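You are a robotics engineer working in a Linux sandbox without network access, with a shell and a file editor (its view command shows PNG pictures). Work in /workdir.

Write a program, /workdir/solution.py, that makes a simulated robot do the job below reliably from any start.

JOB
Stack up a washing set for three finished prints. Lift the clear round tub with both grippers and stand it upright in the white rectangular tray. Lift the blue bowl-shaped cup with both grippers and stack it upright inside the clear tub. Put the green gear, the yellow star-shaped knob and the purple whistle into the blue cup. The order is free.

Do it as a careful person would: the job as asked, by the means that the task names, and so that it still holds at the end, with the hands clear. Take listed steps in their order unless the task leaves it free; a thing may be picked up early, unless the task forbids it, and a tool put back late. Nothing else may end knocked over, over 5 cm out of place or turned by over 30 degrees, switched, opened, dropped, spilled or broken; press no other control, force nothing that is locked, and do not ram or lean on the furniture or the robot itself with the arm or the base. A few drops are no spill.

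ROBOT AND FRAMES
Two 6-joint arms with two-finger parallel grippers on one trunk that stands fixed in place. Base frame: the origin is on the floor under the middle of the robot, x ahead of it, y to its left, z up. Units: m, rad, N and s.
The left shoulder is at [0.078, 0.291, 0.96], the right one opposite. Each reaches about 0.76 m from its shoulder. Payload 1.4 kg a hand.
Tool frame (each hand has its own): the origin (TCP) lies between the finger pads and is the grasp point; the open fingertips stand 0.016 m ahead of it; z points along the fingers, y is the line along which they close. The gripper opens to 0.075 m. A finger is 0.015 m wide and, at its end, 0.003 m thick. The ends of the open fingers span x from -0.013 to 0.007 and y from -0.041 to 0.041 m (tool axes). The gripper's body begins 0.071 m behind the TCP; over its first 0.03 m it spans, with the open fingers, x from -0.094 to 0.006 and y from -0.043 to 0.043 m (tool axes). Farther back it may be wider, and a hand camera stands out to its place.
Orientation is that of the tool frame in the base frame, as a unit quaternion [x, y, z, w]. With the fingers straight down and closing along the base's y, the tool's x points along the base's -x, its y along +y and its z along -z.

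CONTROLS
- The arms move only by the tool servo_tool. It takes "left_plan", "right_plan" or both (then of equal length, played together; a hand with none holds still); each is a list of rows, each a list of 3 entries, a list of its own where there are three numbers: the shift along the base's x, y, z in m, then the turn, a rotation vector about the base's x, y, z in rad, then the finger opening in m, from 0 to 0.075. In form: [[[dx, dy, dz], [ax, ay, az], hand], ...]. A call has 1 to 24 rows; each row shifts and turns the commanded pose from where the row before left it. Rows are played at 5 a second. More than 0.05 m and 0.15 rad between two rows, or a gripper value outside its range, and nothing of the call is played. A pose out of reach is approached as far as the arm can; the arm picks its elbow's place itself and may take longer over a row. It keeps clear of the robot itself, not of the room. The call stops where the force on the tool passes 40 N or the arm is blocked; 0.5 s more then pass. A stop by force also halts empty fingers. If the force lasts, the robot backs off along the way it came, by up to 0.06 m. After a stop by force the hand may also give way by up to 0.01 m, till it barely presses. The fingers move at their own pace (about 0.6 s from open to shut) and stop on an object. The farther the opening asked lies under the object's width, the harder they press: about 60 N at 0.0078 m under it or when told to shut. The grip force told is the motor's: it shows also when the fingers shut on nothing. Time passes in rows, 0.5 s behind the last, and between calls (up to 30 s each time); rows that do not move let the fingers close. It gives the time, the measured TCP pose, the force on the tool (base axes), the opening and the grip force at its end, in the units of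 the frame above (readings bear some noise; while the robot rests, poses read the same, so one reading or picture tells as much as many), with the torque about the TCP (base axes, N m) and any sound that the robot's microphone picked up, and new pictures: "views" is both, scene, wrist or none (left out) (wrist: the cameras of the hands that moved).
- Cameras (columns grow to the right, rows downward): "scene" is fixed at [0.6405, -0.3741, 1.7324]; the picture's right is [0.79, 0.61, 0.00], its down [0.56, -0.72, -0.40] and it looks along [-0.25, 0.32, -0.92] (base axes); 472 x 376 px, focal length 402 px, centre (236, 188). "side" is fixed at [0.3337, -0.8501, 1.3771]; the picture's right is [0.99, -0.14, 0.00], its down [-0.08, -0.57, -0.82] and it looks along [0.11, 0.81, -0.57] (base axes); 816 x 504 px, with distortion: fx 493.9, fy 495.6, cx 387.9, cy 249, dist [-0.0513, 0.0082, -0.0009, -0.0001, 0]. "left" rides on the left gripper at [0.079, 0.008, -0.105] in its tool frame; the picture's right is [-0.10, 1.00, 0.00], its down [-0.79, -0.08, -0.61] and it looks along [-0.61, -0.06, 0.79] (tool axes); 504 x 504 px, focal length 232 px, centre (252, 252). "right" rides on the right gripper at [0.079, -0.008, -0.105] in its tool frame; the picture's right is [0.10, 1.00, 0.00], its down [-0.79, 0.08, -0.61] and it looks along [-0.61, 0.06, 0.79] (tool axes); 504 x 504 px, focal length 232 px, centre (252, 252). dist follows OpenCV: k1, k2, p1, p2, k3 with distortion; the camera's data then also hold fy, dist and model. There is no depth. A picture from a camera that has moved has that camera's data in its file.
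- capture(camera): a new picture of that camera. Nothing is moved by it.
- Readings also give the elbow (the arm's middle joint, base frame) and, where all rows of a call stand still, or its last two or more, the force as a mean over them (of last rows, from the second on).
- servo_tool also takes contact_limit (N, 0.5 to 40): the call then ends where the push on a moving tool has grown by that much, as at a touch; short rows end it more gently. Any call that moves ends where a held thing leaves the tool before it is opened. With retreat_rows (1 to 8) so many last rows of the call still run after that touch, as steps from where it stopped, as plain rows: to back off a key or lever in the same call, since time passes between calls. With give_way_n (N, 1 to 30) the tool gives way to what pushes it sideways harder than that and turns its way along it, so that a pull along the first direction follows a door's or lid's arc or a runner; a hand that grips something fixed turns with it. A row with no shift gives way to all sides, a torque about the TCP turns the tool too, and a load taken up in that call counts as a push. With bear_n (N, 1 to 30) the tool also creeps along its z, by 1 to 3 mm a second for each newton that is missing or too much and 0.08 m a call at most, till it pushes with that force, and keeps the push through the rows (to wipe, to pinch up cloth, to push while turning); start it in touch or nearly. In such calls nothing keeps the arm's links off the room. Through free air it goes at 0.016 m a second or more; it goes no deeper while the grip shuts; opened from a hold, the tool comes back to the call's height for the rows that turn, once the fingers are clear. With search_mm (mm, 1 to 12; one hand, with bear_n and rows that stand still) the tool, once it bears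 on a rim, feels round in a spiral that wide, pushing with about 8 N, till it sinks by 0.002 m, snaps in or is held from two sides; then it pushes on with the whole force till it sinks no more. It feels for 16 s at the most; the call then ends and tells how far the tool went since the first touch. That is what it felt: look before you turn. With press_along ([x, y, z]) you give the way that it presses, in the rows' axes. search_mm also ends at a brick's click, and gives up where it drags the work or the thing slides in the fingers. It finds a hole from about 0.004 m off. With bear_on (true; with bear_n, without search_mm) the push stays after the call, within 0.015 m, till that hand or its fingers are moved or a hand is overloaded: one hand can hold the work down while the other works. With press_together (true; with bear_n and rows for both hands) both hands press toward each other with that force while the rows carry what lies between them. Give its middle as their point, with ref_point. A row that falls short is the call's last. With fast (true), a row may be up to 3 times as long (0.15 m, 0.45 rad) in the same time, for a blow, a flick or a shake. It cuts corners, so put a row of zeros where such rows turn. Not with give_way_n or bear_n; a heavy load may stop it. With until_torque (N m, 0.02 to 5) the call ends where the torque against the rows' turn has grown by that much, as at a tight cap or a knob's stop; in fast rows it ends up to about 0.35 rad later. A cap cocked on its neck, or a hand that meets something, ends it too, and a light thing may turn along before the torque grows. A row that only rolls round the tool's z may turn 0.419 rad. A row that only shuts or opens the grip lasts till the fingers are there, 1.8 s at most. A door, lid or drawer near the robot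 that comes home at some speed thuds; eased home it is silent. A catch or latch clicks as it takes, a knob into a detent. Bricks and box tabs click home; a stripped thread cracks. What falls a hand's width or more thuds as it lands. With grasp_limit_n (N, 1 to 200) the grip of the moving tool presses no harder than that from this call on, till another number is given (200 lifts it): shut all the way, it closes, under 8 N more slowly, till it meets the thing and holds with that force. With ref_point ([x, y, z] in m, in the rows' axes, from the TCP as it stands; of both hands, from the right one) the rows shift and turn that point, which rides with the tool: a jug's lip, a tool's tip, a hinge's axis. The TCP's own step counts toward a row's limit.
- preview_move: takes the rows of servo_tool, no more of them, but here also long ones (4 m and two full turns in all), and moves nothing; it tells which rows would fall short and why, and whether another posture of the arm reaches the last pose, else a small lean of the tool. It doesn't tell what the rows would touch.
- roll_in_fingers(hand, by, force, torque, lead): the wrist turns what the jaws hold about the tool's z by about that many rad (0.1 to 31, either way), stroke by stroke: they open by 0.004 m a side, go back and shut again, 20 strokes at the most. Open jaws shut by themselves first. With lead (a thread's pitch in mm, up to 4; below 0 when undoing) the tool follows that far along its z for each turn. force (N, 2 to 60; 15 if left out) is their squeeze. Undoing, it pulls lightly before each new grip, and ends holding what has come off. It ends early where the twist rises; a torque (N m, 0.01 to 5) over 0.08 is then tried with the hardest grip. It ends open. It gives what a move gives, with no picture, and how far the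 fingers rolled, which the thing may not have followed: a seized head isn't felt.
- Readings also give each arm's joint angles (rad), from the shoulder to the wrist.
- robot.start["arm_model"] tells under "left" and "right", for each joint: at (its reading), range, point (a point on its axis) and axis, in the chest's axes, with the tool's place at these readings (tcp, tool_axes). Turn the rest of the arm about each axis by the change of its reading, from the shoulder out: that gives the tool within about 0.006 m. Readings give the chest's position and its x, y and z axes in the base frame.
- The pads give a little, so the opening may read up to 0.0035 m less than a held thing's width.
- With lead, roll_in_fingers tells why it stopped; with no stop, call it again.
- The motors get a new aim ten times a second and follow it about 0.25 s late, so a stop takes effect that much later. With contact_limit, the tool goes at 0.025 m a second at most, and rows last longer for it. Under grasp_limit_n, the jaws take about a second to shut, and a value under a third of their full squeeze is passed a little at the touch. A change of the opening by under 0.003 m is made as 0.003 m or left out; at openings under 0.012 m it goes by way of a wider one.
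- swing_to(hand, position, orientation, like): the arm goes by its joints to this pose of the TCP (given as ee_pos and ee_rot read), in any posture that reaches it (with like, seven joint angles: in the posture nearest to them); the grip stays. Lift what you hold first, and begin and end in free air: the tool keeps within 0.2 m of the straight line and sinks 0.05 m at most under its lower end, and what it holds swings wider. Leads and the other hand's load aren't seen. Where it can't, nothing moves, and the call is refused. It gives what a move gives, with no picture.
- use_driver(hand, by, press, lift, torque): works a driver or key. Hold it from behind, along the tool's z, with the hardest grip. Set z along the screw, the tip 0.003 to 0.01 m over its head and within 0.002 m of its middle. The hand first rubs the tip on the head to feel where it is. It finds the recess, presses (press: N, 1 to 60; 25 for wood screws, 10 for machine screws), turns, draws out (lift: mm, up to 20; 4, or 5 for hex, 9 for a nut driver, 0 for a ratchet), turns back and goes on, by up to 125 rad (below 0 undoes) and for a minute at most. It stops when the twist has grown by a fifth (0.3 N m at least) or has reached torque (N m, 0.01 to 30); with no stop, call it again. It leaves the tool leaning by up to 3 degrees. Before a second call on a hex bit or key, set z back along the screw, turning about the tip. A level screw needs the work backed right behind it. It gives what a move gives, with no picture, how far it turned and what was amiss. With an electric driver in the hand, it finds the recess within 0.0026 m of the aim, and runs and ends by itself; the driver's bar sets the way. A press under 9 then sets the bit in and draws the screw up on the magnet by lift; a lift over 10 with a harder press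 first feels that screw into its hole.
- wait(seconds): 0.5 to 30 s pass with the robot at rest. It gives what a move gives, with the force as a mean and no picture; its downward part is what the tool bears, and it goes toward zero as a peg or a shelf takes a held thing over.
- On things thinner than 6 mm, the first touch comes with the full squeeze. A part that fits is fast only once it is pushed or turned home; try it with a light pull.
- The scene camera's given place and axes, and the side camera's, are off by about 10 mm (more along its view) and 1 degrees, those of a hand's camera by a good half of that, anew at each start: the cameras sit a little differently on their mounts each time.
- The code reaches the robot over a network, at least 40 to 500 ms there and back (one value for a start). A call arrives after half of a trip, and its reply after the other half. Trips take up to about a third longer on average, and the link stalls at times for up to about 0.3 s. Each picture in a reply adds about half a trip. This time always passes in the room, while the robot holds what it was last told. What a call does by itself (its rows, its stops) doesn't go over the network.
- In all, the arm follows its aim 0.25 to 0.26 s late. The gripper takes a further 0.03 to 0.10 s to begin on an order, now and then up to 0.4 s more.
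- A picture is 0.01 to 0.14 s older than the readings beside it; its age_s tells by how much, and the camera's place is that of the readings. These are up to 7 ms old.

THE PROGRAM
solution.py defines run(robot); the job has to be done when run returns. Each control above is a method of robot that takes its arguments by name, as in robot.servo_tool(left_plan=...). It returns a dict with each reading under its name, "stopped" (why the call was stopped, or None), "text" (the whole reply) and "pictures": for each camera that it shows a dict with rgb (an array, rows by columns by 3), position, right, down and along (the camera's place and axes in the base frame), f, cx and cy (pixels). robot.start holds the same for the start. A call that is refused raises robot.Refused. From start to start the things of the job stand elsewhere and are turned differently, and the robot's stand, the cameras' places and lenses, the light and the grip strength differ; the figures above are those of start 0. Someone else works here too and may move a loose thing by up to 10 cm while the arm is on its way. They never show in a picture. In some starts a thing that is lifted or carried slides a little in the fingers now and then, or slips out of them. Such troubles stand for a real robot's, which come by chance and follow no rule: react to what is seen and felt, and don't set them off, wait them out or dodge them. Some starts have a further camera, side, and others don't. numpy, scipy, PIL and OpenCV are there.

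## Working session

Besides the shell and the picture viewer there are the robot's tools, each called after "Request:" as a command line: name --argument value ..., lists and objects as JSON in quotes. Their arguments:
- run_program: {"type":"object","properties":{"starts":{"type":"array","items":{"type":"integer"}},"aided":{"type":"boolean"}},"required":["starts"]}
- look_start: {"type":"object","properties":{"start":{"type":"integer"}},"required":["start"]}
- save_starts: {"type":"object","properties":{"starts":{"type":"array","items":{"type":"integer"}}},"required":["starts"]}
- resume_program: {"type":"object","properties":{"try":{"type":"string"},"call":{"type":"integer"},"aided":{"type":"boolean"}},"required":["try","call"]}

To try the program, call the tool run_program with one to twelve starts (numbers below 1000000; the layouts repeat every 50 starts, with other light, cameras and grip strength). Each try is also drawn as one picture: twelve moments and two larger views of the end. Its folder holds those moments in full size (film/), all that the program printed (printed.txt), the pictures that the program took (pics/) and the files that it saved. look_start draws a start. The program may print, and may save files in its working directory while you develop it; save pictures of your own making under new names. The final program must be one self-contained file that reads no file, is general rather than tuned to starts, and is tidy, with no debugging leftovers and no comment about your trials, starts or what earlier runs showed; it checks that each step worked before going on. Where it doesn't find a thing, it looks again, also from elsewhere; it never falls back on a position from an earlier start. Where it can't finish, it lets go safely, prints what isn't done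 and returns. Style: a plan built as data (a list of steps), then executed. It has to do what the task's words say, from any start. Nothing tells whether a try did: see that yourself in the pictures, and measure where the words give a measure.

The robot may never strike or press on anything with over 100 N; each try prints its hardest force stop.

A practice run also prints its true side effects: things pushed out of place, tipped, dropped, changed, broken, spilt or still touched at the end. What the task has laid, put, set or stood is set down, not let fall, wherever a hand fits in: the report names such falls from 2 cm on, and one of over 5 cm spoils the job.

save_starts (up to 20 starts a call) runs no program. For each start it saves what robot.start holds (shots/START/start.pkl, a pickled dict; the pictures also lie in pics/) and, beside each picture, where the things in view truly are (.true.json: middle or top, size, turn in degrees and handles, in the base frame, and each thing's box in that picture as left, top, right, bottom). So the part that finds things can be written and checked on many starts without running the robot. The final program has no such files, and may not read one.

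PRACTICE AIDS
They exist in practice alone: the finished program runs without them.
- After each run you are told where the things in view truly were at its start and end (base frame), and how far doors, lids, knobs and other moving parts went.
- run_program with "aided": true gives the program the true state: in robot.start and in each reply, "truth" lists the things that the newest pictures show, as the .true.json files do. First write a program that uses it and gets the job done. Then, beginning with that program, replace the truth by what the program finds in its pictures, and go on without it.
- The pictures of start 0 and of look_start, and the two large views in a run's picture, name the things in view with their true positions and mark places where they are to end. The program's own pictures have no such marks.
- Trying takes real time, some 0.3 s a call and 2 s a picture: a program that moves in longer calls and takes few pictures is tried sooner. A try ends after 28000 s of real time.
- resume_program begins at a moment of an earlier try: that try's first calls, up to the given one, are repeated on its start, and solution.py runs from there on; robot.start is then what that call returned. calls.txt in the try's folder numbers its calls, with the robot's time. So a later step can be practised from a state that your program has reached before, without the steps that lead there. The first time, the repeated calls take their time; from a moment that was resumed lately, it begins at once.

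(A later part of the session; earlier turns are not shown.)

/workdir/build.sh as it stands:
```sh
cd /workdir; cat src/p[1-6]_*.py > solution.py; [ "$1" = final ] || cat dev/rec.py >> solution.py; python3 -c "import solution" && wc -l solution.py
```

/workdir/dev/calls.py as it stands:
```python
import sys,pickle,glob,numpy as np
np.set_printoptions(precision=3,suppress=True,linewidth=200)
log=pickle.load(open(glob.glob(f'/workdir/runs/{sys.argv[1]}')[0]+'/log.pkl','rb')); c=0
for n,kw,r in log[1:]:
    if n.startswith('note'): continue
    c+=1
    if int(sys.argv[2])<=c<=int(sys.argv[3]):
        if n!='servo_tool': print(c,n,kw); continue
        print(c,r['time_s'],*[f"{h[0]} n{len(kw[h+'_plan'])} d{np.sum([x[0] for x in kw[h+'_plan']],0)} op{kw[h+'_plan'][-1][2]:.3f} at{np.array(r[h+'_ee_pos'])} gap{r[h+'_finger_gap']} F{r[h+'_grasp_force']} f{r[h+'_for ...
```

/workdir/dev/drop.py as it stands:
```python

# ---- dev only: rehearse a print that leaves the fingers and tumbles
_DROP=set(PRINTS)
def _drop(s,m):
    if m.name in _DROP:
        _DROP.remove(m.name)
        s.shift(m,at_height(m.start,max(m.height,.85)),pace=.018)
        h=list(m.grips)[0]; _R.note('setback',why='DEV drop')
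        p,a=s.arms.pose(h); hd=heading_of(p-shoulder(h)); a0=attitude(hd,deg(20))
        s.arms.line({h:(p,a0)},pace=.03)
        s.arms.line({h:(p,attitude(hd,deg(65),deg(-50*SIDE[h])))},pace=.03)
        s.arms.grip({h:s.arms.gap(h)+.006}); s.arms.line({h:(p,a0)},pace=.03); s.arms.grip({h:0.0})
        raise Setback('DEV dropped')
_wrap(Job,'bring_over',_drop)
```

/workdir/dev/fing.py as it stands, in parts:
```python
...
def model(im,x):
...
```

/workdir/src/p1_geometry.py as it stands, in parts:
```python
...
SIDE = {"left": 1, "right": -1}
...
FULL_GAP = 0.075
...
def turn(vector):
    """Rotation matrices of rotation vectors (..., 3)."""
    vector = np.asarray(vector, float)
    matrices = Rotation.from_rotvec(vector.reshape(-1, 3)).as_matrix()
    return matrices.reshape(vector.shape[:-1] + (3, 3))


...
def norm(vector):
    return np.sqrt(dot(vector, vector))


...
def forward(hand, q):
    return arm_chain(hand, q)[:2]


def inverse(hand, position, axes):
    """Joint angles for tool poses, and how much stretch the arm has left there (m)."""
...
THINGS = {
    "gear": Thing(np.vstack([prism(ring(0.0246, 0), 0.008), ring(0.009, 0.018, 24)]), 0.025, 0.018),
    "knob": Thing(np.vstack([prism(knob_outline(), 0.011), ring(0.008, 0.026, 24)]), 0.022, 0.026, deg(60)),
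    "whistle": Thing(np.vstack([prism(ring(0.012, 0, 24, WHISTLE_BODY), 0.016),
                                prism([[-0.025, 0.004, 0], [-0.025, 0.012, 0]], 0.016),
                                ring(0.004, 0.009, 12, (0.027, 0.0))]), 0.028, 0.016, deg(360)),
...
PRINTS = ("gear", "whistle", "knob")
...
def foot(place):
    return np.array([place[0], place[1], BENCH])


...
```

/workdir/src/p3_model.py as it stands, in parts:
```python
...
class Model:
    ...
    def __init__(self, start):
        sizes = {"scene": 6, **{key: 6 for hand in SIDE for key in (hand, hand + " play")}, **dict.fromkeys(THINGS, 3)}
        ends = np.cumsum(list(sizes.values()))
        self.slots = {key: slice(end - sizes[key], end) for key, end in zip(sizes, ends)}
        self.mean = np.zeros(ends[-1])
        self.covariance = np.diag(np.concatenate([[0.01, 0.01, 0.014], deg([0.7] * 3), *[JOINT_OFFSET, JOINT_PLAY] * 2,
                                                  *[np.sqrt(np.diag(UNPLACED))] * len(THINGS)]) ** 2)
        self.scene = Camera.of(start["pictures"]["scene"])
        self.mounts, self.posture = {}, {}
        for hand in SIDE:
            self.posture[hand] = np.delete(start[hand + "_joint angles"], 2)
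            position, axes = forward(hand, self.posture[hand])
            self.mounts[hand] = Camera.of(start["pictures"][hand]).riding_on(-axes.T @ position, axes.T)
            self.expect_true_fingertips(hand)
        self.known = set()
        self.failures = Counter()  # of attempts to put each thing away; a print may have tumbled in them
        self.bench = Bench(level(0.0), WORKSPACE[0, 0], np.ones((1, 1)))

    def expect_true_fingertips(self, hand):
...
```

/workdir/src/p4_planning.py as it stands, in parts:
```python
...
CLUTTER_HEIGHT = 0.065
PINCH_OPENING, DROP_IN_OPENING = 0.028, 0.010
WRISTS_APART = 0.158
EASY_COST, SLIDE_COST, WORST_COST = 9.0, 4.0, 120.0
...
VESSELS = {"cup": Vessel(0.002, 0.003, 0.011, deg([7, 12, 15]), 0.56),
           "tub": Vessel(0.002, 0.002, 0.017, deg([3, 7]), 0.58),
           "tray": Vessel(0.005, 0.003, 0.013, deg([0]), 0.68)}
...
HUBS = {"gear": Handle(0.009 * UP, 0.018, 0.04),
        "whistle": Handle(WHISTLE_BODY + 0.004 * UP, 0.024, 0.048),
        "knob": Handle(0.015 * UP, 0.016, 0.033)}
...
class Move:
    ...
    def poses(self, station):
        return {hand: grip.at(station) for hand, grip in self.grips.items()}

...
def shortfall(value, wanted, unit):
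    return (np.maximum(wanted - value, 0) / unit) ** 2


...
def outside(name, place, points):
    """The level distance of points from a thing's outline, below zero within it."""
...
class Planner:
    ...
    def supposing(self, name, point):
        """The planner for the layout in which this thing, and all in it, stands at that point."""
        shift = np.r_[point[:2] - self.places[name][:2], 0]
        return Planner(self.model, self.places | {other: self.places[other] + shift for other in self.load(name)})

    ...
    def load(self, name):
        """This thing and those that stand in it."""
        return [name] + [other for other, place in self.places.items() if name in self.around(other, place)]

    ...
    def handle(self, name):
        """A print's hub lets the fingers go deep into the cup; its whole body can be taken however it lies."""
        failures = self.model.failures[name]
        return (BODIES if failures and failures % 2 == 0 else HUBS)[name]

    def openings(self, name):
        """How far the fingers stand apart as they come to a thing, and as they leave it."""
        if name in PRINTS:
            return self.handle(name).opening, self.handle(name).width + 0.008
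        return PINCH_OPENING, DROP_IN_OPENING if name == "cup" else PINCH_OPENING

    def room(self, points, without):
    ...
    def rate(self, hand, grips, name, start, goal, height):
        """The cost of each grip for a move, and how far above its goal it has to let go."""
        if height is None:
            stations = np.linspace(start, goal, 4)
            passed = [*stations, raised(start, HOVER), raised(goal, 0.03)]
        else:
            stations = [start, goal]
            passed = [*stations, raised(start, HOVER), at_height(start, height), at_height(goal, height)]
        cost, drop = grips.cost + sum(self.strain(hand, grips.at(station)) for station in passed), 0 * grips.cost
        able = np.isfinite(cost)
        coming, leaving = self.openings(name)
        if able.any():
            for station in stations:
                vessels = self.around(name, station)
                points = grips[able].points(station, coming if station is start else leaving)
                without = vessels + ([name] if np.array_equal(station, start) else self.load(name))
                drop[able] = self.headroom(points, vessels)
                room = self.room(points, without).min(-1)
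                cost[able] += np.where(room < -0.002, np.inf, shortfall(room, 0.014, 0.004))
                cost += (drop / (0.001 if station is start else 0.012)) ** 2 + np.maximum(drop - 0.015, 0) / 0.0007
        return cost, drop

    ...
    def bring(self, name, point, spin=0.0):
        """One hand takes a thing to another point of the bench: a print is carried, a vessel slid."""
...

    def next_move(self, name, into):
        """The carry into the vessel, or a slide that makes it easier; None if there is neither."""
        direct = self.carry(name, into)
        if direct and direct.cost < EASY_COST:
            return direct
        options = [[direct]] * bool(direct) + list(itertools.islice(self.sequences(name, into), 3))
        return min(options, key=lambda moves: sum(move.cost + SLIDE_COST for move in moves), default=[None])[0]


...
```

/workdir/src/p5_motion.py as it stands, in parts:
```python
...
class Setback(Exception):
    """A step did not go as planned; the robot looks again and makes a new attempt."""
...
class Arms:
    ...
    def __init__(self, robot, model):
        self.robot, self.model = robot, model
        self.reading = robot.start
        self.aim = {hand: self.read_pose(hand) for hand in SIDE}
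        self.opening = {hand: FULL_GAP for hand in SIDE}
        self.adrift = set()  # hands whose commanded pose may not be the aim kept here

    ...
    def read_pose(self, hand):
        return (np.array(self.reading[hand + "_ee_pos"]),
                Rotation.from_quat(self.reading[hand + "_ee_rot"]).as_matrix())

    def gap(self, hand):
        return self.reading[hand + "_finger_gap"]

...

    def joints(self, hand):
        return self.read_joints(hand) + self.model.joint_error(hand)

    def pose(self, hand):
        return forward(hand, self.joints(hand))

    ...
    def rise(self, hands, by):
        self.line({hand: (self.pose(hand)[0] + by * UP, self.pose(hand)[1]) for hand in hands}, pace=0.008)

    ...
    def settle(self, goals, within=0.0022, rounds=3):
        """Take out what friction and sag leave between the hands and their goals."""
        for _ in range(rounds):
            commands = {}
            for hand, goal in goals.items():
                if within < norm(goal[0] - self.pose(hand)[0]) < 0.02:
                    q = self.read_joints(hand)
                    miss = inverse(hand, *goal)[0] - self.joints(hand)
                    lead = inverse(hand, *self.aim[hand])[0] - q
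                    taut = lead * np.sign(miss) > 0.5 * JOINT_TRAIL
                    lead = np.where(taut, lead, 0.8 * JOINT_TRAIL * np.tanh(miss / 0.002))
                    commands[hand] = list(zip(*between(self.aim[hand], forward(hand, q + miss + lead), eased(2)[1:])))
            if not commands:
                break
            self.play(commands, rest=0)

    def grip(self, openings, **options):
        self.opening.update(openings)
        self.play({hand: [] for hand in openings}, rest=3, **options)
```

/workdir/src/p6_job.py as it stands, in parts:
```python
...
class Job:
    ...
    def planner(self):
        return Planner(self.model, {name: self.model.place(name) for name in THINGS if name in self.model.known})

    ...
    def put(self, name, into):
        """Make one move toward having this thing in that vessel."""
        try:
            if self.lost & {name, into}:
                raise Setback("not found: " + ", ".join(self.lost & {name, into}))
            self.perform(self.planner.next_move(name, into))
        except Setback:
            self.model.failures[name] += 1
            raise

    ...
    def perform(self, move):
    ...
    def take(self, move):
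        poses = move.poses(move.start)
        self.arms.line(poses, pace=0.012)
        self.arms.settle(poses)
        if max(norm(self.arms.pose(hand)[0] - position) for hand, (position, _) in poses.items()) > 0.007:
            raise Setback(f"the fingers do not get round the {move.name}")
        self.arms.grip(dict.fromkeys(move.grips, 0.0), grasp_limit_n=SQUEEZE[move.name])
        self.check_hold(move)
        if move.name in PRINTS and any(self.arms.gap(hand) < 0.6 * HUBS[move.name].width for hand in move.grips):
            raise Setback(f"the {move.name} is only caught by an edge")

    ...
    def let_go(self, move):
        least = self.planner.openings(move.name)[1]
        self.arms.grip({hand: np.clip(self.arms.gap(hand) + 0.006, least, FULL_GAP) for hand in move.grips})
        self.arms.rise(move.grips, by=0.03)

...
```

```bash
cd /workdir && export OMP_NUM_THREADS=1 OPENBLAS_NUM_THREADS=1; cat > dev/lead.py <<'E'
import sys,glob,pickle,numpy as np
np.set_printoptions(precision=1,suppress=True,linewidth=170)
R=[]
for p in sys.argv[1].split(','):
  for run in sorted(glob.glob(f'/workdir/runs/{p}*')):
    log=pickle.load(open(run+'/log.pkl','rb')); aim={h:np.array(log[0][2][h+'_ee_pos']) for h in('left','right')}; prev=log[0][2]; c=0; hist=[]
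    for n,kw,r in log[1:]:
        if n=='note:move': name=kw['name']; text=kw['text']
        if n.startswith('note'): continue
        c+=1
        if n=='swing_to': aim[kw['hand']]=np.array(kw['position'])
        if n!='servo_tool': continue
        hs=[h for h in aim if h+'_plan' in kw]
        for h in hs:
            aim[h]=aim[h]+np.sum([x[0] for x in kw[h+'_plan']],0)
            if 'grasp_limit_n' in kw:
                R.append((name,run.split('/')[-1],c,(aim[h]-prev[h+'_ee_pos'])*1000,(np.array(r[h+'_ee_pos'])-prev[h+'_ee_pos'])*1000,prev[h+'_force'],r[h+'_finger_gap']*1000))
        prev=r
for n in('gear','whistle','knob','cup','tub','tray'):
    a=[x for x in R if x[0]==n]; L=np.array([x[3] for x in a]); J=np.array([np.linalg.norm(x[4]) for x in a])
    print(n,len(a),'lead',np.quantile(np.linalg.norm(L,axis=1),[.5,.9,1]),'z',np.quantile(L[:,2],[0,.1,.5,1]),'jump',np.quantile(J,[.5,.9,1]),'fz',np.quantile([x[5][2] for x in a],[0,.5,.9,1]),'gap',np.quantile([x[6] for x in a],[0,.1,.5,1]))
    for x in sorted(a,key=lambda x:x[3][2])[:3]: print('    ',*x[1:])
E
python3 dev/lead.py 014,016,017; python3 dev/lead.py 018,019
```

```text
gear 31 lead [ 8.2  9.1 11.5] z [-10.9  -8.7  -7.6   7.3] jump [2.  3.3 8.1] fz [-3.1  1.6  2.2  2.8] gap [ 0.  15.8 16.3 17. ]
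     016_start51 22 [ -3.4   0.7 -10.9] [-2.3  0.4 -7.8] [0.9, -0.7, 2.0] 0.4
     016_start19 22 [-0.4  2.6 -9.7] [ 0.5  0.  -2.2] [-1.1, 0.0, 1.3] 16.7
     014_start13 34 [-1.8  1.6 -8.8] [ 0.4  0.2 -1.9] [-1.8, 1.0, 1.3] 16.5
whistle 28 lead [ 7.7  9.7 11. ] z [-10.7  -8.9  -6.6   8. ] jump [2.3 3.8 5.4] fz [-2.3  1.6  2.1  2.4] gap [22.3 22.8 23.1 24.6]
     016_start17 54 [ -2.6  -0.1 -10.7] [-1.9  0.3 -5. ] [0.0, -0.9, 2.1] 22.9
     014_start13 54 [-2.2  2.1 -9.1] [-0.9 -0.2 -3.6] [-1.6, 0.9, 1.6] 23.0
     014_start10 67 [-3.9 -0.  -9.1] [-1.4 -0.9 -4.4] [3.1, -1.3, 1.0] 24.1
knob 31 lead [ 9.4 10.8 11.8] z [-11.  -10.4  -8.7  10.3] jump [2.4 3.6 4.6] fz [-2.8  1.8  2.4  2.7] gap [ 0.  16.2 16.6 17.2]
     017_start61 82 [ -2.1   3.6 -11. ] [-0.6  0.8 -3.9] [6.7, -4.7, -0.4] 16.8
     017_start59 63 [ -2.    1.  -10.9] [ 0.6 -1.1 -3.1] [0.9, 0.1, 1.2] 16.6
     014_start9 64 [ -1.7   2.9 -10.7] [-0.5  0.  -3.2] [0.9, -0.3, 2.4] 16.400000000000002
cup 100 lead [ 8.4  9.9 10.9] z [-10.6  -9.6  -7.6  10.3] jump [2.9 4.3 8.2] fz [-2.5  1.5  2.3  3.1] gap [2.  2.4 3.6 5. ]
     014_start10 22 [ -1.3   1.  -10.6] [-0.2  0.8 -3.5] [-0.6, 0.0, 1.8] 4.3
     016_start52 88 [ -2.5   0.5 -10.4] [-2.3  0.2 -5.2] [0.4, 0.7, 1.2] 2.9
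     014_start8 22 [ -3.1   1.1 -10.3] [-0.7  0.3 -2.1] [0.0, -0.1, 2.0] 4.0
tub 86 lead [ 8.5  9.9 12.7] z [-11.4  -9.4  -7.7  11.5] jump [2.6 4.7 6.4] fz [-4.2  1.4  2.2  2.7] gap [2.4 2.5 4.3 6.2]
     014_start15 91 [ -1.5  -0.4 -11.4] [-0.5  1.2 -1.5] [6.3, 2.6, 0.8] 4.8999999999999995
     016_start52 102 [ -1.6   2.1 -11.3] [-0.2  0.4 -2.2] [-3.0, 1.5, 1.7] 5.3
     017_start56 107 [ -2.3  -0.7 -11. ] [ 0.7 -0.4 -2.2] [-0.4, 0.1, 1.8] 4.3
tray 34 lead [ 7.5  8.7 10.2] z [-8.6 -7.6 -6.7  9. ] jump [1.8 3.5 4.7] fz [-3.8  1.9  2.6  3.2] gap [2.2 2.3 2.5 2.7]
     016_start18 134 [-3.3  0.4 -8.6] [-0.7  0.5 -3.5] [-0.6, 1.3, 0.8] 2.5
     017_start54 158 [-3.3  0.1 -7.8] [-0.3  0.2 -2.3] [0.2, -0.2, 2.3] 2.6
     017_start55 123 [-1.6 -0.8 -7.7] [-0.7  0.2 -3.3] [-0.8, 0.5, 2.3] 2.5
gear 21 lead [ 8.1 10.9 33.5] z [-33.2 -10.4  -7.5   9. ] jump [2.  3.6 5.4] fz [-2.4  1.7  2.8 14.3] gap [ 0.   0.  16.1 48.3]
     019_start69 78 [ -4.8  -0.9 -33.2] [ 3.  -0.1  0.3] [-4.3, -0.5, 14.3] 0.0
     018_start65 40 [ -3.8   5.  -25.5] [3.7 1.8 0.2] [2.0, -3.2, 9.7] 0.0
     019_start101 23 [ -1.8  -1.  -10.4] [ 1.1  0.  -1.6] [-0.3, -0.1, 0.7] 16.0
whistle 17 lead [ 8.4 10.  10.4] z [-9.7 -9.5 -7.5  8.5] jump [3.  4.3 4.9] fz [-2.4  1.7  2.1  2.3] gap [ 0.  22.5 23.1 23.6]
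     018_start68 95 [-3.5 -0.1 -9.7] [-1.2  0.  -3.4] [-0.2, 0.5, 2.0] 23.2
     019_start101 118 [-3.8  0.4 -9.5] [-1.9  0.1 -4.5] [-0.7, 0.9, 1.5] 23.0
     018_start67 54 [-2.7 -0.4 -9.4] [-0.9  0.3 -4.1] [-1.8, 0.1, 1.7] 22.9
knob 15 lead [ 9.9 13.9 16.3] z [-10.3 -10.   -7.3  14.3] jump [2.1 3.9 5.8] fz [-2.8  1.2  2.2  2.9] gap [ 0.  13.2 16.5 40. ]
     019_start101 138 [ -2.8   1.5 -10.3] [-0.4  0.1 -2.1] [1.6, 0.1, 2.1] 16.8
     019_start65 96 [ -2.1   1.7 -10.1] [-0.7  0.8 -3.3] [0.1, 0.9, 1.8] 16.9
     019_start65 84 [-3.2  2.3 -9.7] [-0.7 -0.6 -1.7] [0.0, 0.3, 2.2] 0.0
cup 17 lead [ 8.2 10.7 40.9] z [-33.7  -9.6  -7.2   9.4] jump [ 3.4  4.7 36.3] fz [-1.8  1.3  2.3  9.9] gap [0.  2.3 3.6 4.4]
     019_start101 193 [-23.1   2.3 -33.7] [-21.2   2.4 -29.4] [1.2, 0.9, 9.9] 0.0
     019_start69 61 [-0.8  0.1 -9.9] [ 0.3  0.1 -4.7] [-1.0, -0.3, 1.8] 3.6
     018_start68 22 [-2.2  1.1 -9.5] [-0.1  0.1 -4. ] [-0.5, 0.0, 1.9] 4.2
tub 20 lead [ 8.5 10.8 12.1] z [-11.4 -10.4  -7.7  10.2] jump [2.  5.1 6.7] fz [-1.9  1.4  2.4  2.7] gap [2.6 3.3 4.4 6. ]
     018_start68 160 [ -1.9   0.1 -11.4] [ 0.5  0.4 -3.2] [0.0, 0.0, 1.8] 3.8
     019_start101 386 [  0.1  -1.6 -10.5] [ 0.6 -0.5 -1. ] [0.3, -0.2, 1.4] 4.7
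     019_start101 324 [  0.2   2.9 -10.4] [ 1.1 -0.3  0.8] [-0.8, -0.2, 2.6] 4.3
tray 8 lead [ 7.   9.3 13.5] z [-11.7  -8.   -6.2   6.6] jump [1.9 4.5 6.5] fz [-2.1  2.   2.5  2.8] gap [2.4 2.5 2.7 2.7]
     018_start68 232 [ -6.8   0.6 -11.7] [-3.2  0.2 -5.7] [-6.5, -0.3, 2.8] 2.7
     019_start100 575 [-2.6 -0.3 -6.5] [-2.1 -0.1 -3. ] [0.2, -0.7, 2.0] 2.7
     018_start66 195 [-1.6 -0.9 -6.4] [-0.4  0.  -0.6] [0.4, -0.5, 2.4] 2.6
```

```bash
cd /workdir && python3 - <<'E'
def sub(f,a,b,n=1):
    s=open(f).read(); assert s.count(a)==n,(f,a,s.count(a)); open(f,'w').write(s.replace(a,b))
f='src/p3_model.py'
sub(f,'''may have tumbled in them
''','''may have tumbled in them
        self.snags = []  # vessels' names, each with a point about its foot where a pinch met something
''')
f='src/p4_planning.py'
sub(f,'''PINCH_OPENING, DROP_IN_OPENING = 0.028, 0.010
''','''PINCH_OPENING = 0.028
RELEASE_OPENING = {"gear": 0.026, "whistle": 0.032, "knob": 0.024, "cup": 0.010, "tub": 0.028, "tray": 0.028}
''')
sub(f,'''        """How far the fingers stand apart as they come to a thing, and as they leave it."""
        if name in PRINTS:
            return self.handle(name).opening, self.handle(name).width + 0.008
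        return PINCH_OPENING, DROP_IN_OPENING if name == "cup" else PINCH_OPENING
''','''        """The room that the fingers need as they come to a thing, and as they leave it."""
        if name in PRINTS:
            return self.handle(name).opening, max(RELEASE_OPENING[name], 4 / 3 * self.handle(name).width)
        return PINCH_OPENING, RELEASE_OPENING[name]
''')
sub(f,'''        able = np.isfinite(cost)
''','''        cost += sum(30 * (norm(grips.offsets - point) < 0.022) for vessel, point in self.model.snags if vessel == name)
        able = np.isfinite(cost)
''')
sub(f,'''    def next_move(self, name, into):
        """The carry into the vessel, or a slide that makes it easier; None if there is neither."""
''','''    def clearing(self, name, into):
        """A move that takes a neighbour out of the way of the two, or None."""
        def apart(other, points):
            return np.min([outside(own, self.places[own], points) for own in (name, into)], 0) - THINGS[other].radius

        for other, place in self.places.items():
            if other not in self.load(name) + self.load(into) and apart(other, place) < 0.1:
                sites = self.sites(other, [])[1:]
                cost = shortfall(apart(other, sites), 0.09, 0.03) + 15 * norm(sites - foot(place))
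                for site in sites[np.argsort(cost)[:30:6]]:
                    if (move := self.bring(other, site)) and self.supposing(other, site).next_move(name, into):
                        return move
        return None

    def next_move(self, name, into):
        """The carry into the vessel, or a slide that makes it easier; None if there is neither."""
''')
f='src/p5_motion.py'
sub(f,'''    def joints(self, hand):''','''    def blocked(self, hand):
        """Whether the hand stays farther above its aim than friction alone holds it."""
        return self.read_pose(hand)[0][2] - self.aim[hand][0][2] > 0.017

    def joints(self, hand):''')
sub(f,'''                if within < norm(goal[0] - self.pose(hand)[0]) < 0.02:
''','''                if within < norm(goal[0] - self.pose(hand)[0]) < 0.02 and not self.blocked(hand):
''')
f='src/p6_job.py'
sub(f,'''            self.perform(self.planner.next_move(name, into))
''','''            self.perform(self.planner.next_move(name, into) or self.planner.clearing(name, into))
''')
sub(f,'''        if max(norm(self.arms.pose(hand)[0] - position) for hand, (position, _) in poses.items()) > 0.007:
            raise Setback(f"the fingers do not get round the {move.name}")
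''','''        stuck = [hand for hand, (position, _) in poses.items()
                 if self.arms.blocked(hand) or norm(self.arms.pose(hand)[0] - position) > 0.007]
        if stuck:
            self.model.snags += [(move.name, move.grips[hand].offsets) for hand in stuck if move.name in VESSELS]
            self.arms.rise(move.grips, by=0.02)
            raise Setback(f"the fingers do not get round the {move.name}")
''')
sub(f,"self.arms.gap(hand) < 0.6 * HUBS[move.name].width","self.arms.gap(hand) < 0.013")
sub(f,'''        least = self.planner.openings(move.name)[1]
        self.arms.grip({hand: np.clip(self.arms.gap(hand) + 0.006, least, FULL_GAP) for hand in move.grips})
''','''        """Open the fingers and rise; fingers that press on the cup from within would lift it."""
        openings = {hand: np.clip(self.arms.gap(hand) + 0.006, RELEASE_OPENING[move.name], FULL_GAP)
                    for hand in move.grips}
        self.arms.grip(openings)
        for hand, opening in openings.items():
            if move.into == "cup" and self.arms.gap(hand) < opening - 0.001:
                self.arms.grip({hand: max(self.arms.gap(hand) - 0.004, 0.0)})
''')
E
sh build.sh; export OMP_NUM_THREADS=1 OPENBLAS_NUM_THREADS=1; python3 dev/show.py 018_start66 2 | grep -B6 -A8 'get round'; python3 - <<'E'
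# how far do gaps read from the asked opening at print releases in normal runs?
import glob,pickle,numpy as np
d=[]
for run in glob.glob('/workdir/runs/01[467]*'):
    log=pickle.load(open(run+'/log.pkl','rb')); want=None
    for n,kw,r in log:
        if n=='note:release': want=kw
        elif n=='servo_tool' and want:
            for h in want['hands']: d.append((want['name'],(r[h+'_finger_gap']-kw[h+'_plan'][-1][2])*1000))
            want=None
for n in('gear','whistle','knob','cup','tub','tray'): print(n,np.quantile([x[1] for x in d if x[0]==n],[0,.1,.5,1]).round(1))
E
```

```text
1681 solution.py
120      release at [0.594, 0.346, 0.801] foot 38 tilt 1 gap [0.0169]
125        scene cup[-4  3] tra[1 0] tub[-1  1] MISS knob
125        scene  MISS gear whistle
125 269s slide tub [0.641 0.03 ]->[ 0.545 -0.07 ] z0 T0 ['l h7 t40 l-3'] c1.2
126    confirm tub
127        left tub[-1  2] MISS cup
132   !! the fingers do not get round the tub
133      release at [0.642, 0.029, 0.795] foot 0 tilt 0 gap [0.0278]
138        scene cup[-4  3] tra[1 0] tub[-1  2] 
138        scene  MISS gear whistle
138 298s slide tub [0.641 0.031]->[ 0.545 -0.07 ] z0 T0 ['l h7 t40 l-3'] c1.1
139    confirm tub
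140        left tub[-1  2] MISS cup
148      release at [0.55, -0.063, 0.796] foot -1 tilt 1 gap [0.0034]
153        scene cup[-4  3] tra[2 0] tub[-1  1] 
gear [-0.3 -0.2  0.   0.8]
whistle [-0.4 -0.2  0.   0.7]
knob [-0.4 -0.4  0.   0.7]
cup [-1.1 -0.8 -0.1  0.6]
tub [-0.6 -0.5 -0.2  0.6]
tray [-0.6 -0.6 -0.5  0.4]
```

```bash
cd /workdir && export OMP_NUM_THREADS=1 OPENBLAS_NUM_THREADS=1; python3 dev/calls.py 018_start66 126 145; python3 - <<'E'
import pickle,numpy as np
log=pickle.load(open('/workdir/runs/018_start66/log.pkl','rb')); c=0
for n,kw,r in log[1:]:
    if n.startswith('note'): continue
    c+=1
    if 128<=c<=132 or 141<=c<=144: print(c,r.get('left_joint angles'),r['text'][:100].replace('\n',' | '))
E
```

```text
126 277.3 l n20 d[ 0.379 -0.257 -0.099] op0.028 at[0.627 0.082 0.907] gap0.0278 F0.0 f[-4.5, 3.2, -0.6]  
127 capture {'camera': 'left'}
128 280.1 l n5 d[-0.002  0.003 -0.027] op0.028 at[0.627 0.082 0.882] gap0.0278 F0.1 f[1.4, -0.3, 1.7]  
129 282.1 l n5 d[-0.    -0.    -0.036] op0.028 at[0.626 0.082 0.846] gap0.0278 F0.0 f[0.2, 0.7, 1.7]  
130 283.6 l n2 d[ 0.003 -0.002  0.   ] op0.028 at[0.626 0.081 0.842] gap0.0278 F0.1 f[-6.4, 3.6, -0.2]  
131 285.0 l n2 d[ 0.005 -0.003  0.022] op0.028 at[0.631 0.079 0.85 ] gap0.0278 F0.1 f[-3.3, 3.1, -2.4]  
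132 286.3 l n2 d[-0.01   0.003 -0.019] op0.028 at[0.623 0.082 0.836] gap0.0278 F0.5 f[-3.7, 2.1, -1.7]  
133 capture {'camera': 'scene'}
134 288.8 l n3 d[0. 0. 0.] op0.034 at[0.623 0.082 0.837] gap0.0338 F0.1 f[1.0, 0.3, -1.0]  
135 291.1 l n6 d[-0.001  0.003  0.035] op0.034 at[0.62  0.085 0.862] gap0.0338 F0.0 f[-0.4, -0.5, -2.9]  
136 292.7 l n3 d[-0.003  0.002  0.028] op0.034 at[0.618 0.086 0.892] gap0.0338 F0.1 f[-0.7, -0.9, -2.6]  
137 297.5 l n19 d[-0.371  0.25   0.096] op0.034 at[0.251 0.335 1.   ] gap0.0338 F0.1 f[2.5, -0.4, 2.0]  
138 capture {'camera': 'scene'}
139 305.8 l n20 d[ 0.378 -0.256 -0.099] op0.028 at[0.627 0.081 0.907] gap0.0268 F0.1 f[-3.4, 2.4, 0.7]  
140 capture {'camera': 'left'}
141 308.6 l n5 d[-0.001  0.002 -0.027] op0.028 at[0.627 0.082 0.883] gap0.0268 F0.1 f[2.3, -1.1, 1.5]  
142 310.5 l n5 d[-0.     0.    -0.036] op0.028 at[0.627 0.081 0.85 ] gap0.0268 F0.0 f[1.9, 0.4, 2.2]  
143 311.9 l n2 d[ 0.003 -0.002 -0.003] op0.028 at[0.629 0.08  0.843] gap0.0268 F0.1 f[-5.1, 3.3, 2.2]  
144 313.3 l n2 d[0.001 0.002 0.003] op0.028 at[0.629 0.081 0.843] gap0.0268 F0.0 f[-4.3, 2.1, 0.2]  
145 314.6 l n2 d[-0.    -0.002  0.003] op0.028 at[0.63  0.079 0.847] gap0.0268 F0.1 f[-7.8, 4.6, -0.3]  
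128 [0.431, 0.969, 0.0, 0.911, 0.592, 1.929, 0.487] time_s: 280.1 | left_ee_pos: [0.6268, 0.0816, 0.8825] | left_ee_rot: [-0.084, 0.927, 0.007, 0.365] | left_
129 [0.433, 0.998, 0.0, 0.998, 0.482, 1.929, 0.489] time_s: 282.1 | left_ee_pos: [0.6256, 0.0816, 0.846] | left_ee_rot: [-0.085, 0.928, 0.008, 0.362] | left_f
130 [0.433, 1.011, 0.0, 0.99, 0.482, 1.93, 0.496] time_s: 283.6 | left_ee_pos: [0.6265, 0.0812, 0.8417] | left_ee_rot: [-0.087, 0.928, 0.009, 0.361] | left_
131 [0.433, 1.009, 0.0, 0.969, 0.483, 1.93, 0.487] time_s: 285.0 | left_ee_pos: [0.6309, 0.0793, 0.85] | left_ee_rot: [-0.084, 0.926, 0.005, 0.369] | left_fo
132 [0.436, 1.011, 0.0, 1.007, 0.476, 1.936, 0.49] time_s: 286.3 | left_ee_pos: [0.6229, 0.082, 0.8364] | left_ee_rot: [-0.084, 0.93, 0.015, 0.357] | left_fo
141 [0.433, 0.974, 0.0, 0.899, 0.604, 1.929, 0.492] time_s: 308.6 | left_ee_pos: [0.6266, 0.0815, 0.883] | left_ee_rot: [-0.086, 0.928, 0.007, 0.364] | left_f
142 [0.433, 1.0, 0.0, 0.981, 0.497, 1.93, 0.492] time_s: 310.5 | left_ee_pos: [0.6269, 0.0812, 0.8495] | left_ee_rot: [-0.086, 0.928, 0.008, 0.363] | left_
143 [0.435, 1.012, 0.0, 0.986, 0.471, 1.93, 0.49] time_s: 311.9 | left_ee_pos: [0.6287, 0.0795, 0.843] | left_ee_rot: [-0.085, 0.927, 0.007, 0.365] | left_f
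144 [0.431, 1.012, 0.0, 0.986, 0.471, 1.93, 0.49] time_s: 313.3 | left_ee_pos: [0.6292, 0.0809, 0.8432] | left_ee_rot: [-0.086, 0.927, 0.007, 0.365] | left_
```

```bash
cd /workdir && export OMP_NUM_THREADS=1 OPENBLAS_NUM_THREADS=1; cat > dev/st.py <<'E'
import sys,glob,pickle
exec(open('/workdir/src/p1_geometry.py').read())
np.set_printoptions(precision=1,suppress=True,linewidth=190)
def walk(run):
    log=pickle.load(open(run+'/log.pkl','rb')); r0=log[0][2]; c=0; prev=r0; name=None
    aim={h:(np.array(r0[h+'_ee_pos']),Rotation.from_quat(r0[h+'_ee_rot']).as_matrix()) for h in SIDE}
    for n,kw,r in log[1:]:
        if n=='note:move': name=kw['name']
        if n.startswith('note'): continue
        c+=1
        if n=='swing_to': aim[kw['hand']]=(np.array(kw['position']),Rotation.from_quat(kw['orientation']).as_matrix())
        if n!='servo_tool': continue
        for h in SIDE:
            if h+'_plan' not in kw: continue
            a0=inverse(h,*aim[h])[0]
            for x in kw[h+'_plan']: aim[h]=(aim[h][0]+x[0],turn(x[1])@aim[h][1])
            yield dict(c=c,h=h,name=name,n=len(kw[h+'_plan']),op=kw[h+'_plan'][-1][2],a0=a0,a1=inverse(h,*aim[h])[0],q0=np.delete(prev[h+'_joint angles'],2),q1=np.delete(r[h+'_joint angles'],2),i1=inverse(h,np.array(r[h+'_ee_pos']),Rotation.from_quat(r[h+'_ee_rot']).as_matrix())[0],last=np.abs(kw[h+'_plan'][-1][0]).max())
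        prev=r
if __name__=='__main__':
    for e in walk(glob.glob('/workdir/runs/'+sys.argv[1])[0]):
        if int(sys.argv[2])<=e['c']<=int(sys.argv[3]): print(e['c'],e['n'],'dcmd',(e['a1']-e['a0'])*1e3,'dq',(e['q1']-e['q0'])*1e3,'lead',(e['a1']-e['q1'])*1e3,'ikdiff',(e['i1']-e['q1'])*1e3)
E
python3 dev/st.py 018_start66 128 132;  python3 dev/st.py 018_start66 141 145; python3 - <<'E'
import sys; sys.argv=['x']; __name__='x'
exec(open('/workdir/dev/st.py').read())
L=[e for p in('014','016','017','018') for run in glob.glob(f'/workdir/runs/{p}*') for e in walk(run) if e['n']==2 and e['last']>0 and e['op']>.02]
dq=np.array([e['q1']-e['q0'] for e in L])*1e3; lead=np.array([e['a1']-e['q1'] for e in L])*1e3
print(len(L))
for j in range(6):
    for s in(1,-1):
        m=dq[:,j]*s>2.5; print(j+1,s,m.sum(),np.quantile(lead[m,j]*s,[.02,.1,.5,.9,.98]) if m.any() else '')
E
```

```text
128 5 dcmd [ -2.9   1.1  99.8 -92.5  -3.7 -11.9] dq [  0.   2.  92. -92.   0.  -7.] lead [  5.7  29.9 -28.5  11.    4.7  -0.9] ikdiff [ 1.1 -0.3 -0.2 -1.2 -0.1 -0.3]
129 5 dcmd [  -0.    24.5   97.3 -121.8    0.     8.4] dq [   2.   29.   87. -110.    0.    2.] lead [  3.7  25.4 -18.1  -0.8   4.7   5.5] ikdiff [-0.3 -1.   2.2 -1.4  0.1  1.7]
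130 2 dcmd [  1.3  12.4 -22.6   5.9   2.    1.4] dq [ 0. 13. -8.  0.  1.  7.] lead [  5.   24.8 -32.8   5.1   5.7  -0.1] ikdiff [ 0.1 -0.9  1.4 -2.2  1.6 -0.8]
131 2 dcmd [  1.3 -28.3 -14.6   2.7   1.  -10.3] dq [  0.  -2. -21.   1.   0.  -9.] lead [  6.4  -1.5 -26.4   6.8   6.7  -1.4] ikdiff [-0.2 -1.   2.2 -1.2 -0.9 -1.4]
132 2 dcmd [ 1.3  9.3 36.3  1.7  1.   9.2] dq [ 3.  2. 38. -7.  6.  3.] lead [  4.7   5.8 -28.   15.4   1.7   4.9] ikdiff [ 0.4 -0.3 -0.5  1.3  2.4  2.1]
141 5 dcmd [ -2.3   4.2  94.4 -89.9  -4.7  -8.2] dq [  0.   7.  82. -84.  -1.   0.] lead [  3.6  28.2 -22.7   2.1   2.8  -3. ] ikdiff [-0.9 -2.9  4.  -4.5  0.1 -0.6]
142 5 dcmd [  -0.    24.1   98.  -122.1    1.4   -0. ] dq [   0.   26.   82. -107.    1.    0.] lead [  3.6  26.3  -6.7 -13.    3.2  -3. ] ikdiff [-0.3 -0.5  1.3 -2.4  0.4  0.1]
143 2 dcmd [  2.   13.3 -11.2  -9.5   0.7  -1.2] dq [  2.  12.   5. -26.   0.  -2.] lead [  3.6  27.5 -22.9   3.4   3.9  -2.2] ikdiff [-0.8  1.6 -1.8  2.6  0.8  0.5]
144 2 dcmd [ -3.6   1.3 -16.2  16.5   0.7   4.8] dq [-4.  0.  0.  0.  0.  0.] lead [  3.9  28.8 -39.2  19.9   4.7   2.6] ikdiff [ 0.5  0.6 -0.8  2.1 -0.2  0.2]
145 2 dcmd [  4.    1.3 -16.2  16.5   0.7  -0. ] dq [  2.   0. -10.   9.   0.   0.] lead [  5.9  30.1 -45.4  27.3   5.4   2.6] ikdiff [ 0.1 -1.9  3.3 -4.3 -1.5 -0.8]
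131
1 1 14 [-4.5 -2.6  0.7  6.5  8.6]
1 -1 19 [-3.6 -2.8  1.2  6.4  8.6]
2 1 45 [10.1 12.  16.9 23.5 28.5]
2 -1 15 [-30.7   7.5  11.9  17.7  25. ]
3 1 39 [-24.2 -12.2   5.9  20.5  27.9]
3 -1 48 [-6.5 -1.4 11.9 31.2 34.2]
4 1 39 [-11.8  -5.9   2.8  17.7  23. ]
4 -1 53 [-7.  -2.3  7.3 20.4 35.7]
5 1 23 [-0.9 -0.3  3.   6.6 19. ]
5 -1 18 [-13.1  -1.8   2.    5.9   8. ]
6 1 26 [-2.7 -0.9  1.3  4.9  6.9]
6 -1 25 [-6.4 -1.2  1.6  4.3  7. ]
```

```bash
cd /workdir && export OMP_NUM_THREADS=1 OPENBLAS_NUM_THREADS=1; cat > dev/st2.py <<'E'
import sys; A=sys.argv; sys.argv=['x']; __name__='x'
exec(open('/workdir/dev/st.py').read())
from scipy.optimize import least_squares
for p in A[1].split(','):
  for run in sorted(glob.glob(f'/workdir/runs/{p}*')):
    log=pickle.load(open(run+'/log.pkl','rb')); sw=[n for n,_,_ in log if n=='swing_to']
    W=list(walk(run))
    for h in SIDE:
        L=[e for e in W if e['h']==h and e['op']>.02 and e['n']>3 and e['c']>int(A[2])]
        if len(L)<12: continue
        P,R=forward(h,np.array([e['a1'] for e in L])); q=np.array([e['q1'] for e in L]); s=np.tanh(np.array([e['q1']-e['q0'] for e in L])/.01)
        def res(x): return (inverse(h,P+x[:3],turn(x[3:6])@R)[0]-q-s*x[6:]).ravel()*1e3
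        r=least_squares(res,np.zeros(12),loss='soft_l1',f_scale=3); r0=least_squares(lambda x:res(np.r_[np.zeros(6),x]),np.zeros(6),loss='soft_l1',f_scale=3)
        print(run[-11:],h[0],len(L),'sw',len(sw),'offset',r.x[:6]*1e3,'trail',r.x[6:]*1e3,'mad',np.median(abs(r.fun.reshape(-1,6)),0)[1:4],'without',np.median(abs(r0.fun.reshape(-1,6)),0)[1:4])
E
python3 dev/st2.py 018,016 0
```

```text
018_start65 l 119 sw 3 offset [-1.3  0.5  0.3 -0.   0.7  0.6] trail [ 2.5 11.3  6.7  7.3  3.8  4.6] mad [4.6 7.  4.8] without [4.5 9.  4.6]
018_start65 r 17 sw 3 offset [-0.9  0.1 -0.4 -0.5  3.   1. ] trail [2.9 9.9 7.1 5.  0.8 4.6] mad [4.1 2.5 1.7] without [4.2 4.6 1.8]
018_start66 l 66 sw 0 offset [-1.3  1.5  0.5  0.7  1.9  0.3] trail [ 4.4 10.7  7.4  7.8  4.1  4.4] mad [4.2 5.6 4.4] without [6.6 6.2 4.8]
018_start66 r 26 sw 0 offset [-0.7  0.2 -0.  -0.1  1.  -1.3] trail [ 3.8 10.1  9.5  7.9  4.2  6.6] mad [2.3 3.5 3.4] without [2.6 4.6 3.6]
018_start67 l 61 sw 0 offset [ 0.6 -0.5  0.   1.1 -0.3 -1.2] trail [ 3.8 11.5  7.6  6.9  6.2  5.4] mad [3.3 6.3 4.2] without [3.8 6.5 4.6]
018_start67 r 14 sw 0 offset [-0.7 -0.3 -0.2 -1.   1.8  0.3] trail [ 3.  10.6  7.7  7.5  2.8  2.4] mad [3.4 2.2 2.3] without [3.7 4.4 2.9]
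018_start68 l 66 sw 0 offset [-0.3 -0.6  0.3  1.   1.3  1. ] trail [ 3.1 11.1  7.4  5.5  5.1  4.2] mad [3.2 4.6 3.4] without [3.6 4.4 5. ]
018_start68 r 31 sw 0 offset [-0.9  0.5 -0.  -1.5  2.   0.6] trail [ 2.9 12.2  8.3  6.2  5.1  5.1] mad [2.8 4.1 4.3] without [3.4 5.  5.3]
/016_start0 l 37 sw 0 offset [-0.   0.8 -0.3  1.   1.4  1. ] trail [ 2.9 11.4  7.1  5.3  5.5  5.3] mad [3.1 2.7 2.6] without [3.3 3.2 3. ]
/016_start0 r 25 sw 0 offset [-0.8  0.3 -0.1  0.1  1.6  2. ] trail [ 3.  11.   6.4  6.4  3.2  6. ] mad [3.3 3.3 4. ] without [3.7 3.6 3.8]
016_start17 l 51 sw 0 offset [-0.6  1.1  0.3  0.2  1.9 -1.5] trail [ 3.5 11.9  6.8  4.7  4.6  7. ] mad [3.3 5.  3.8] without [2.8 3.9 4.8]
016_start17 r 14 sw 0 offset [-0.8  0.  -0.1 -1.  -0.7 -0. ] trail [ 3.3 10.2  7.   7.8  5.1  3.7] mad [4.  4.6 3.6] without [4.4 8.1 4.7]
016_start18 l 40 sw 0 offset [-0.7 -0.2  0.8  1.5 -1.8  0.9] trail [ 4.  10.7  6.   6.1  3.3  4.3] mad [2.9 4.3 4.2] without [3.8 4.9 5.1]
016_start18 r 30 sw 0 offset [-0.4  0.   0.2 -1.4  0.7  3.7] trail [ 3.2 11.5  7.1  6.   4.2  5.5] mad [3.7 4.5 3.1] without [3.4 4.6 3.4]
016_start19 l 39 sw 0 offset [-1.4 -1.   1.1  1.4 -0.7 -0.4] trail [ 2.5 11.6  6.2  7.1  4.7  2.1] mad [3.1 4.3 4.2] without [3.5 4.8 5.5]
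016_start19 r 32 sw 0 offset [-1.2  0.5 -0.1  0.9  3.8  1.1] trail [ 4.5 11.5  9.4  6.   3.9  4.3] mad [1.7 3.5 2.6] without [2.2 3.4 3.7]
016_start50 l 37 sw 0 offset [-0.8  0.5 -0.3  3.   2.8  0.2] trail [ 3.1 12.9  6.5  5.8  5.5  3.8] mad [3.6 3.6 3.6] without [3.6 3.4 4.2]
016_start50 r 25 sw 0 offset [-0.1  0.9 -0.6  1.2  2.4  0.8] trail [ 2.4 11.5  7.6  7.1  3.5  5.8] mad [2.3 3.8 3.7] without [3.3 5.  2.8]
016_start51 l 62 sw 0 offset [-0.5  0.  -0.2 -0.1  1.6 -1.4] trail [ 4.6 12.3  6.8  6.3  4.4  5.1] mad [3.7 5.2 3.4] without [4.  4.9 3.6]
016_start51 r 26 sw 0 offset [-1.4 -0.8 -1.4  0.4  7.1 -1.5] trail [ 4.  11.2  7.1  5.9  5.9  5.6] mad [5.9 7.3 4.6] without [6.  8.6 5.4]
016_start52 l 45 sw 0 offset [-0.9 -0.6  1.3 -1.   1.6 -1. ] trail [ 4.2 11.3  7.4  7.   5.3  3.4] mad [3.1 3.7 3.3] without [3.7 3.8 5.8]
016_start52 r 13 sw 0 offset [-0.6 -0.4 -0.  -0.5  4.2 -0.1] trail [ 4.9 11.1  6.8  5.1  5.9  4.5] mad [2.4 2.6 3.4] without [3.  2.  5.5]
/016_start7 l 38 sw 0 offset [-0.3  0.6 -0.9  1.3  3.4  0.4] trail [ 3.  12.2  8.4  7.1  4.7  5.1] mad [2.6 2.8 4.1] without [2.7 4.4 5. ]
/016_start7 r 38 sw 0 offset [-0.5 -0.2 -0.2  0.4  0.5 -0.4] trail [ 3.9 11.9  6.2  6.7  4.9  4.5] mad [3.5 2.9 2.5] without [3.5 3.6 2.7]
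```

```bash
cd /workdir && python3 - <<'E'
def sub(f,a,b,n=1):
    s=open(f).read(); assert s.count(a)==n,(f,a,s.count(a)); open(f,'w').write(s.replace(a,b))
sub('src/p5_motion.py',"self.adrift = set()  #","self.adrift = set(SIDE)  #")
E
sh build.sh; cat dev/drop.py >> solution.py; python3 -c "import solution"
```

```text
1681 solution.py
```

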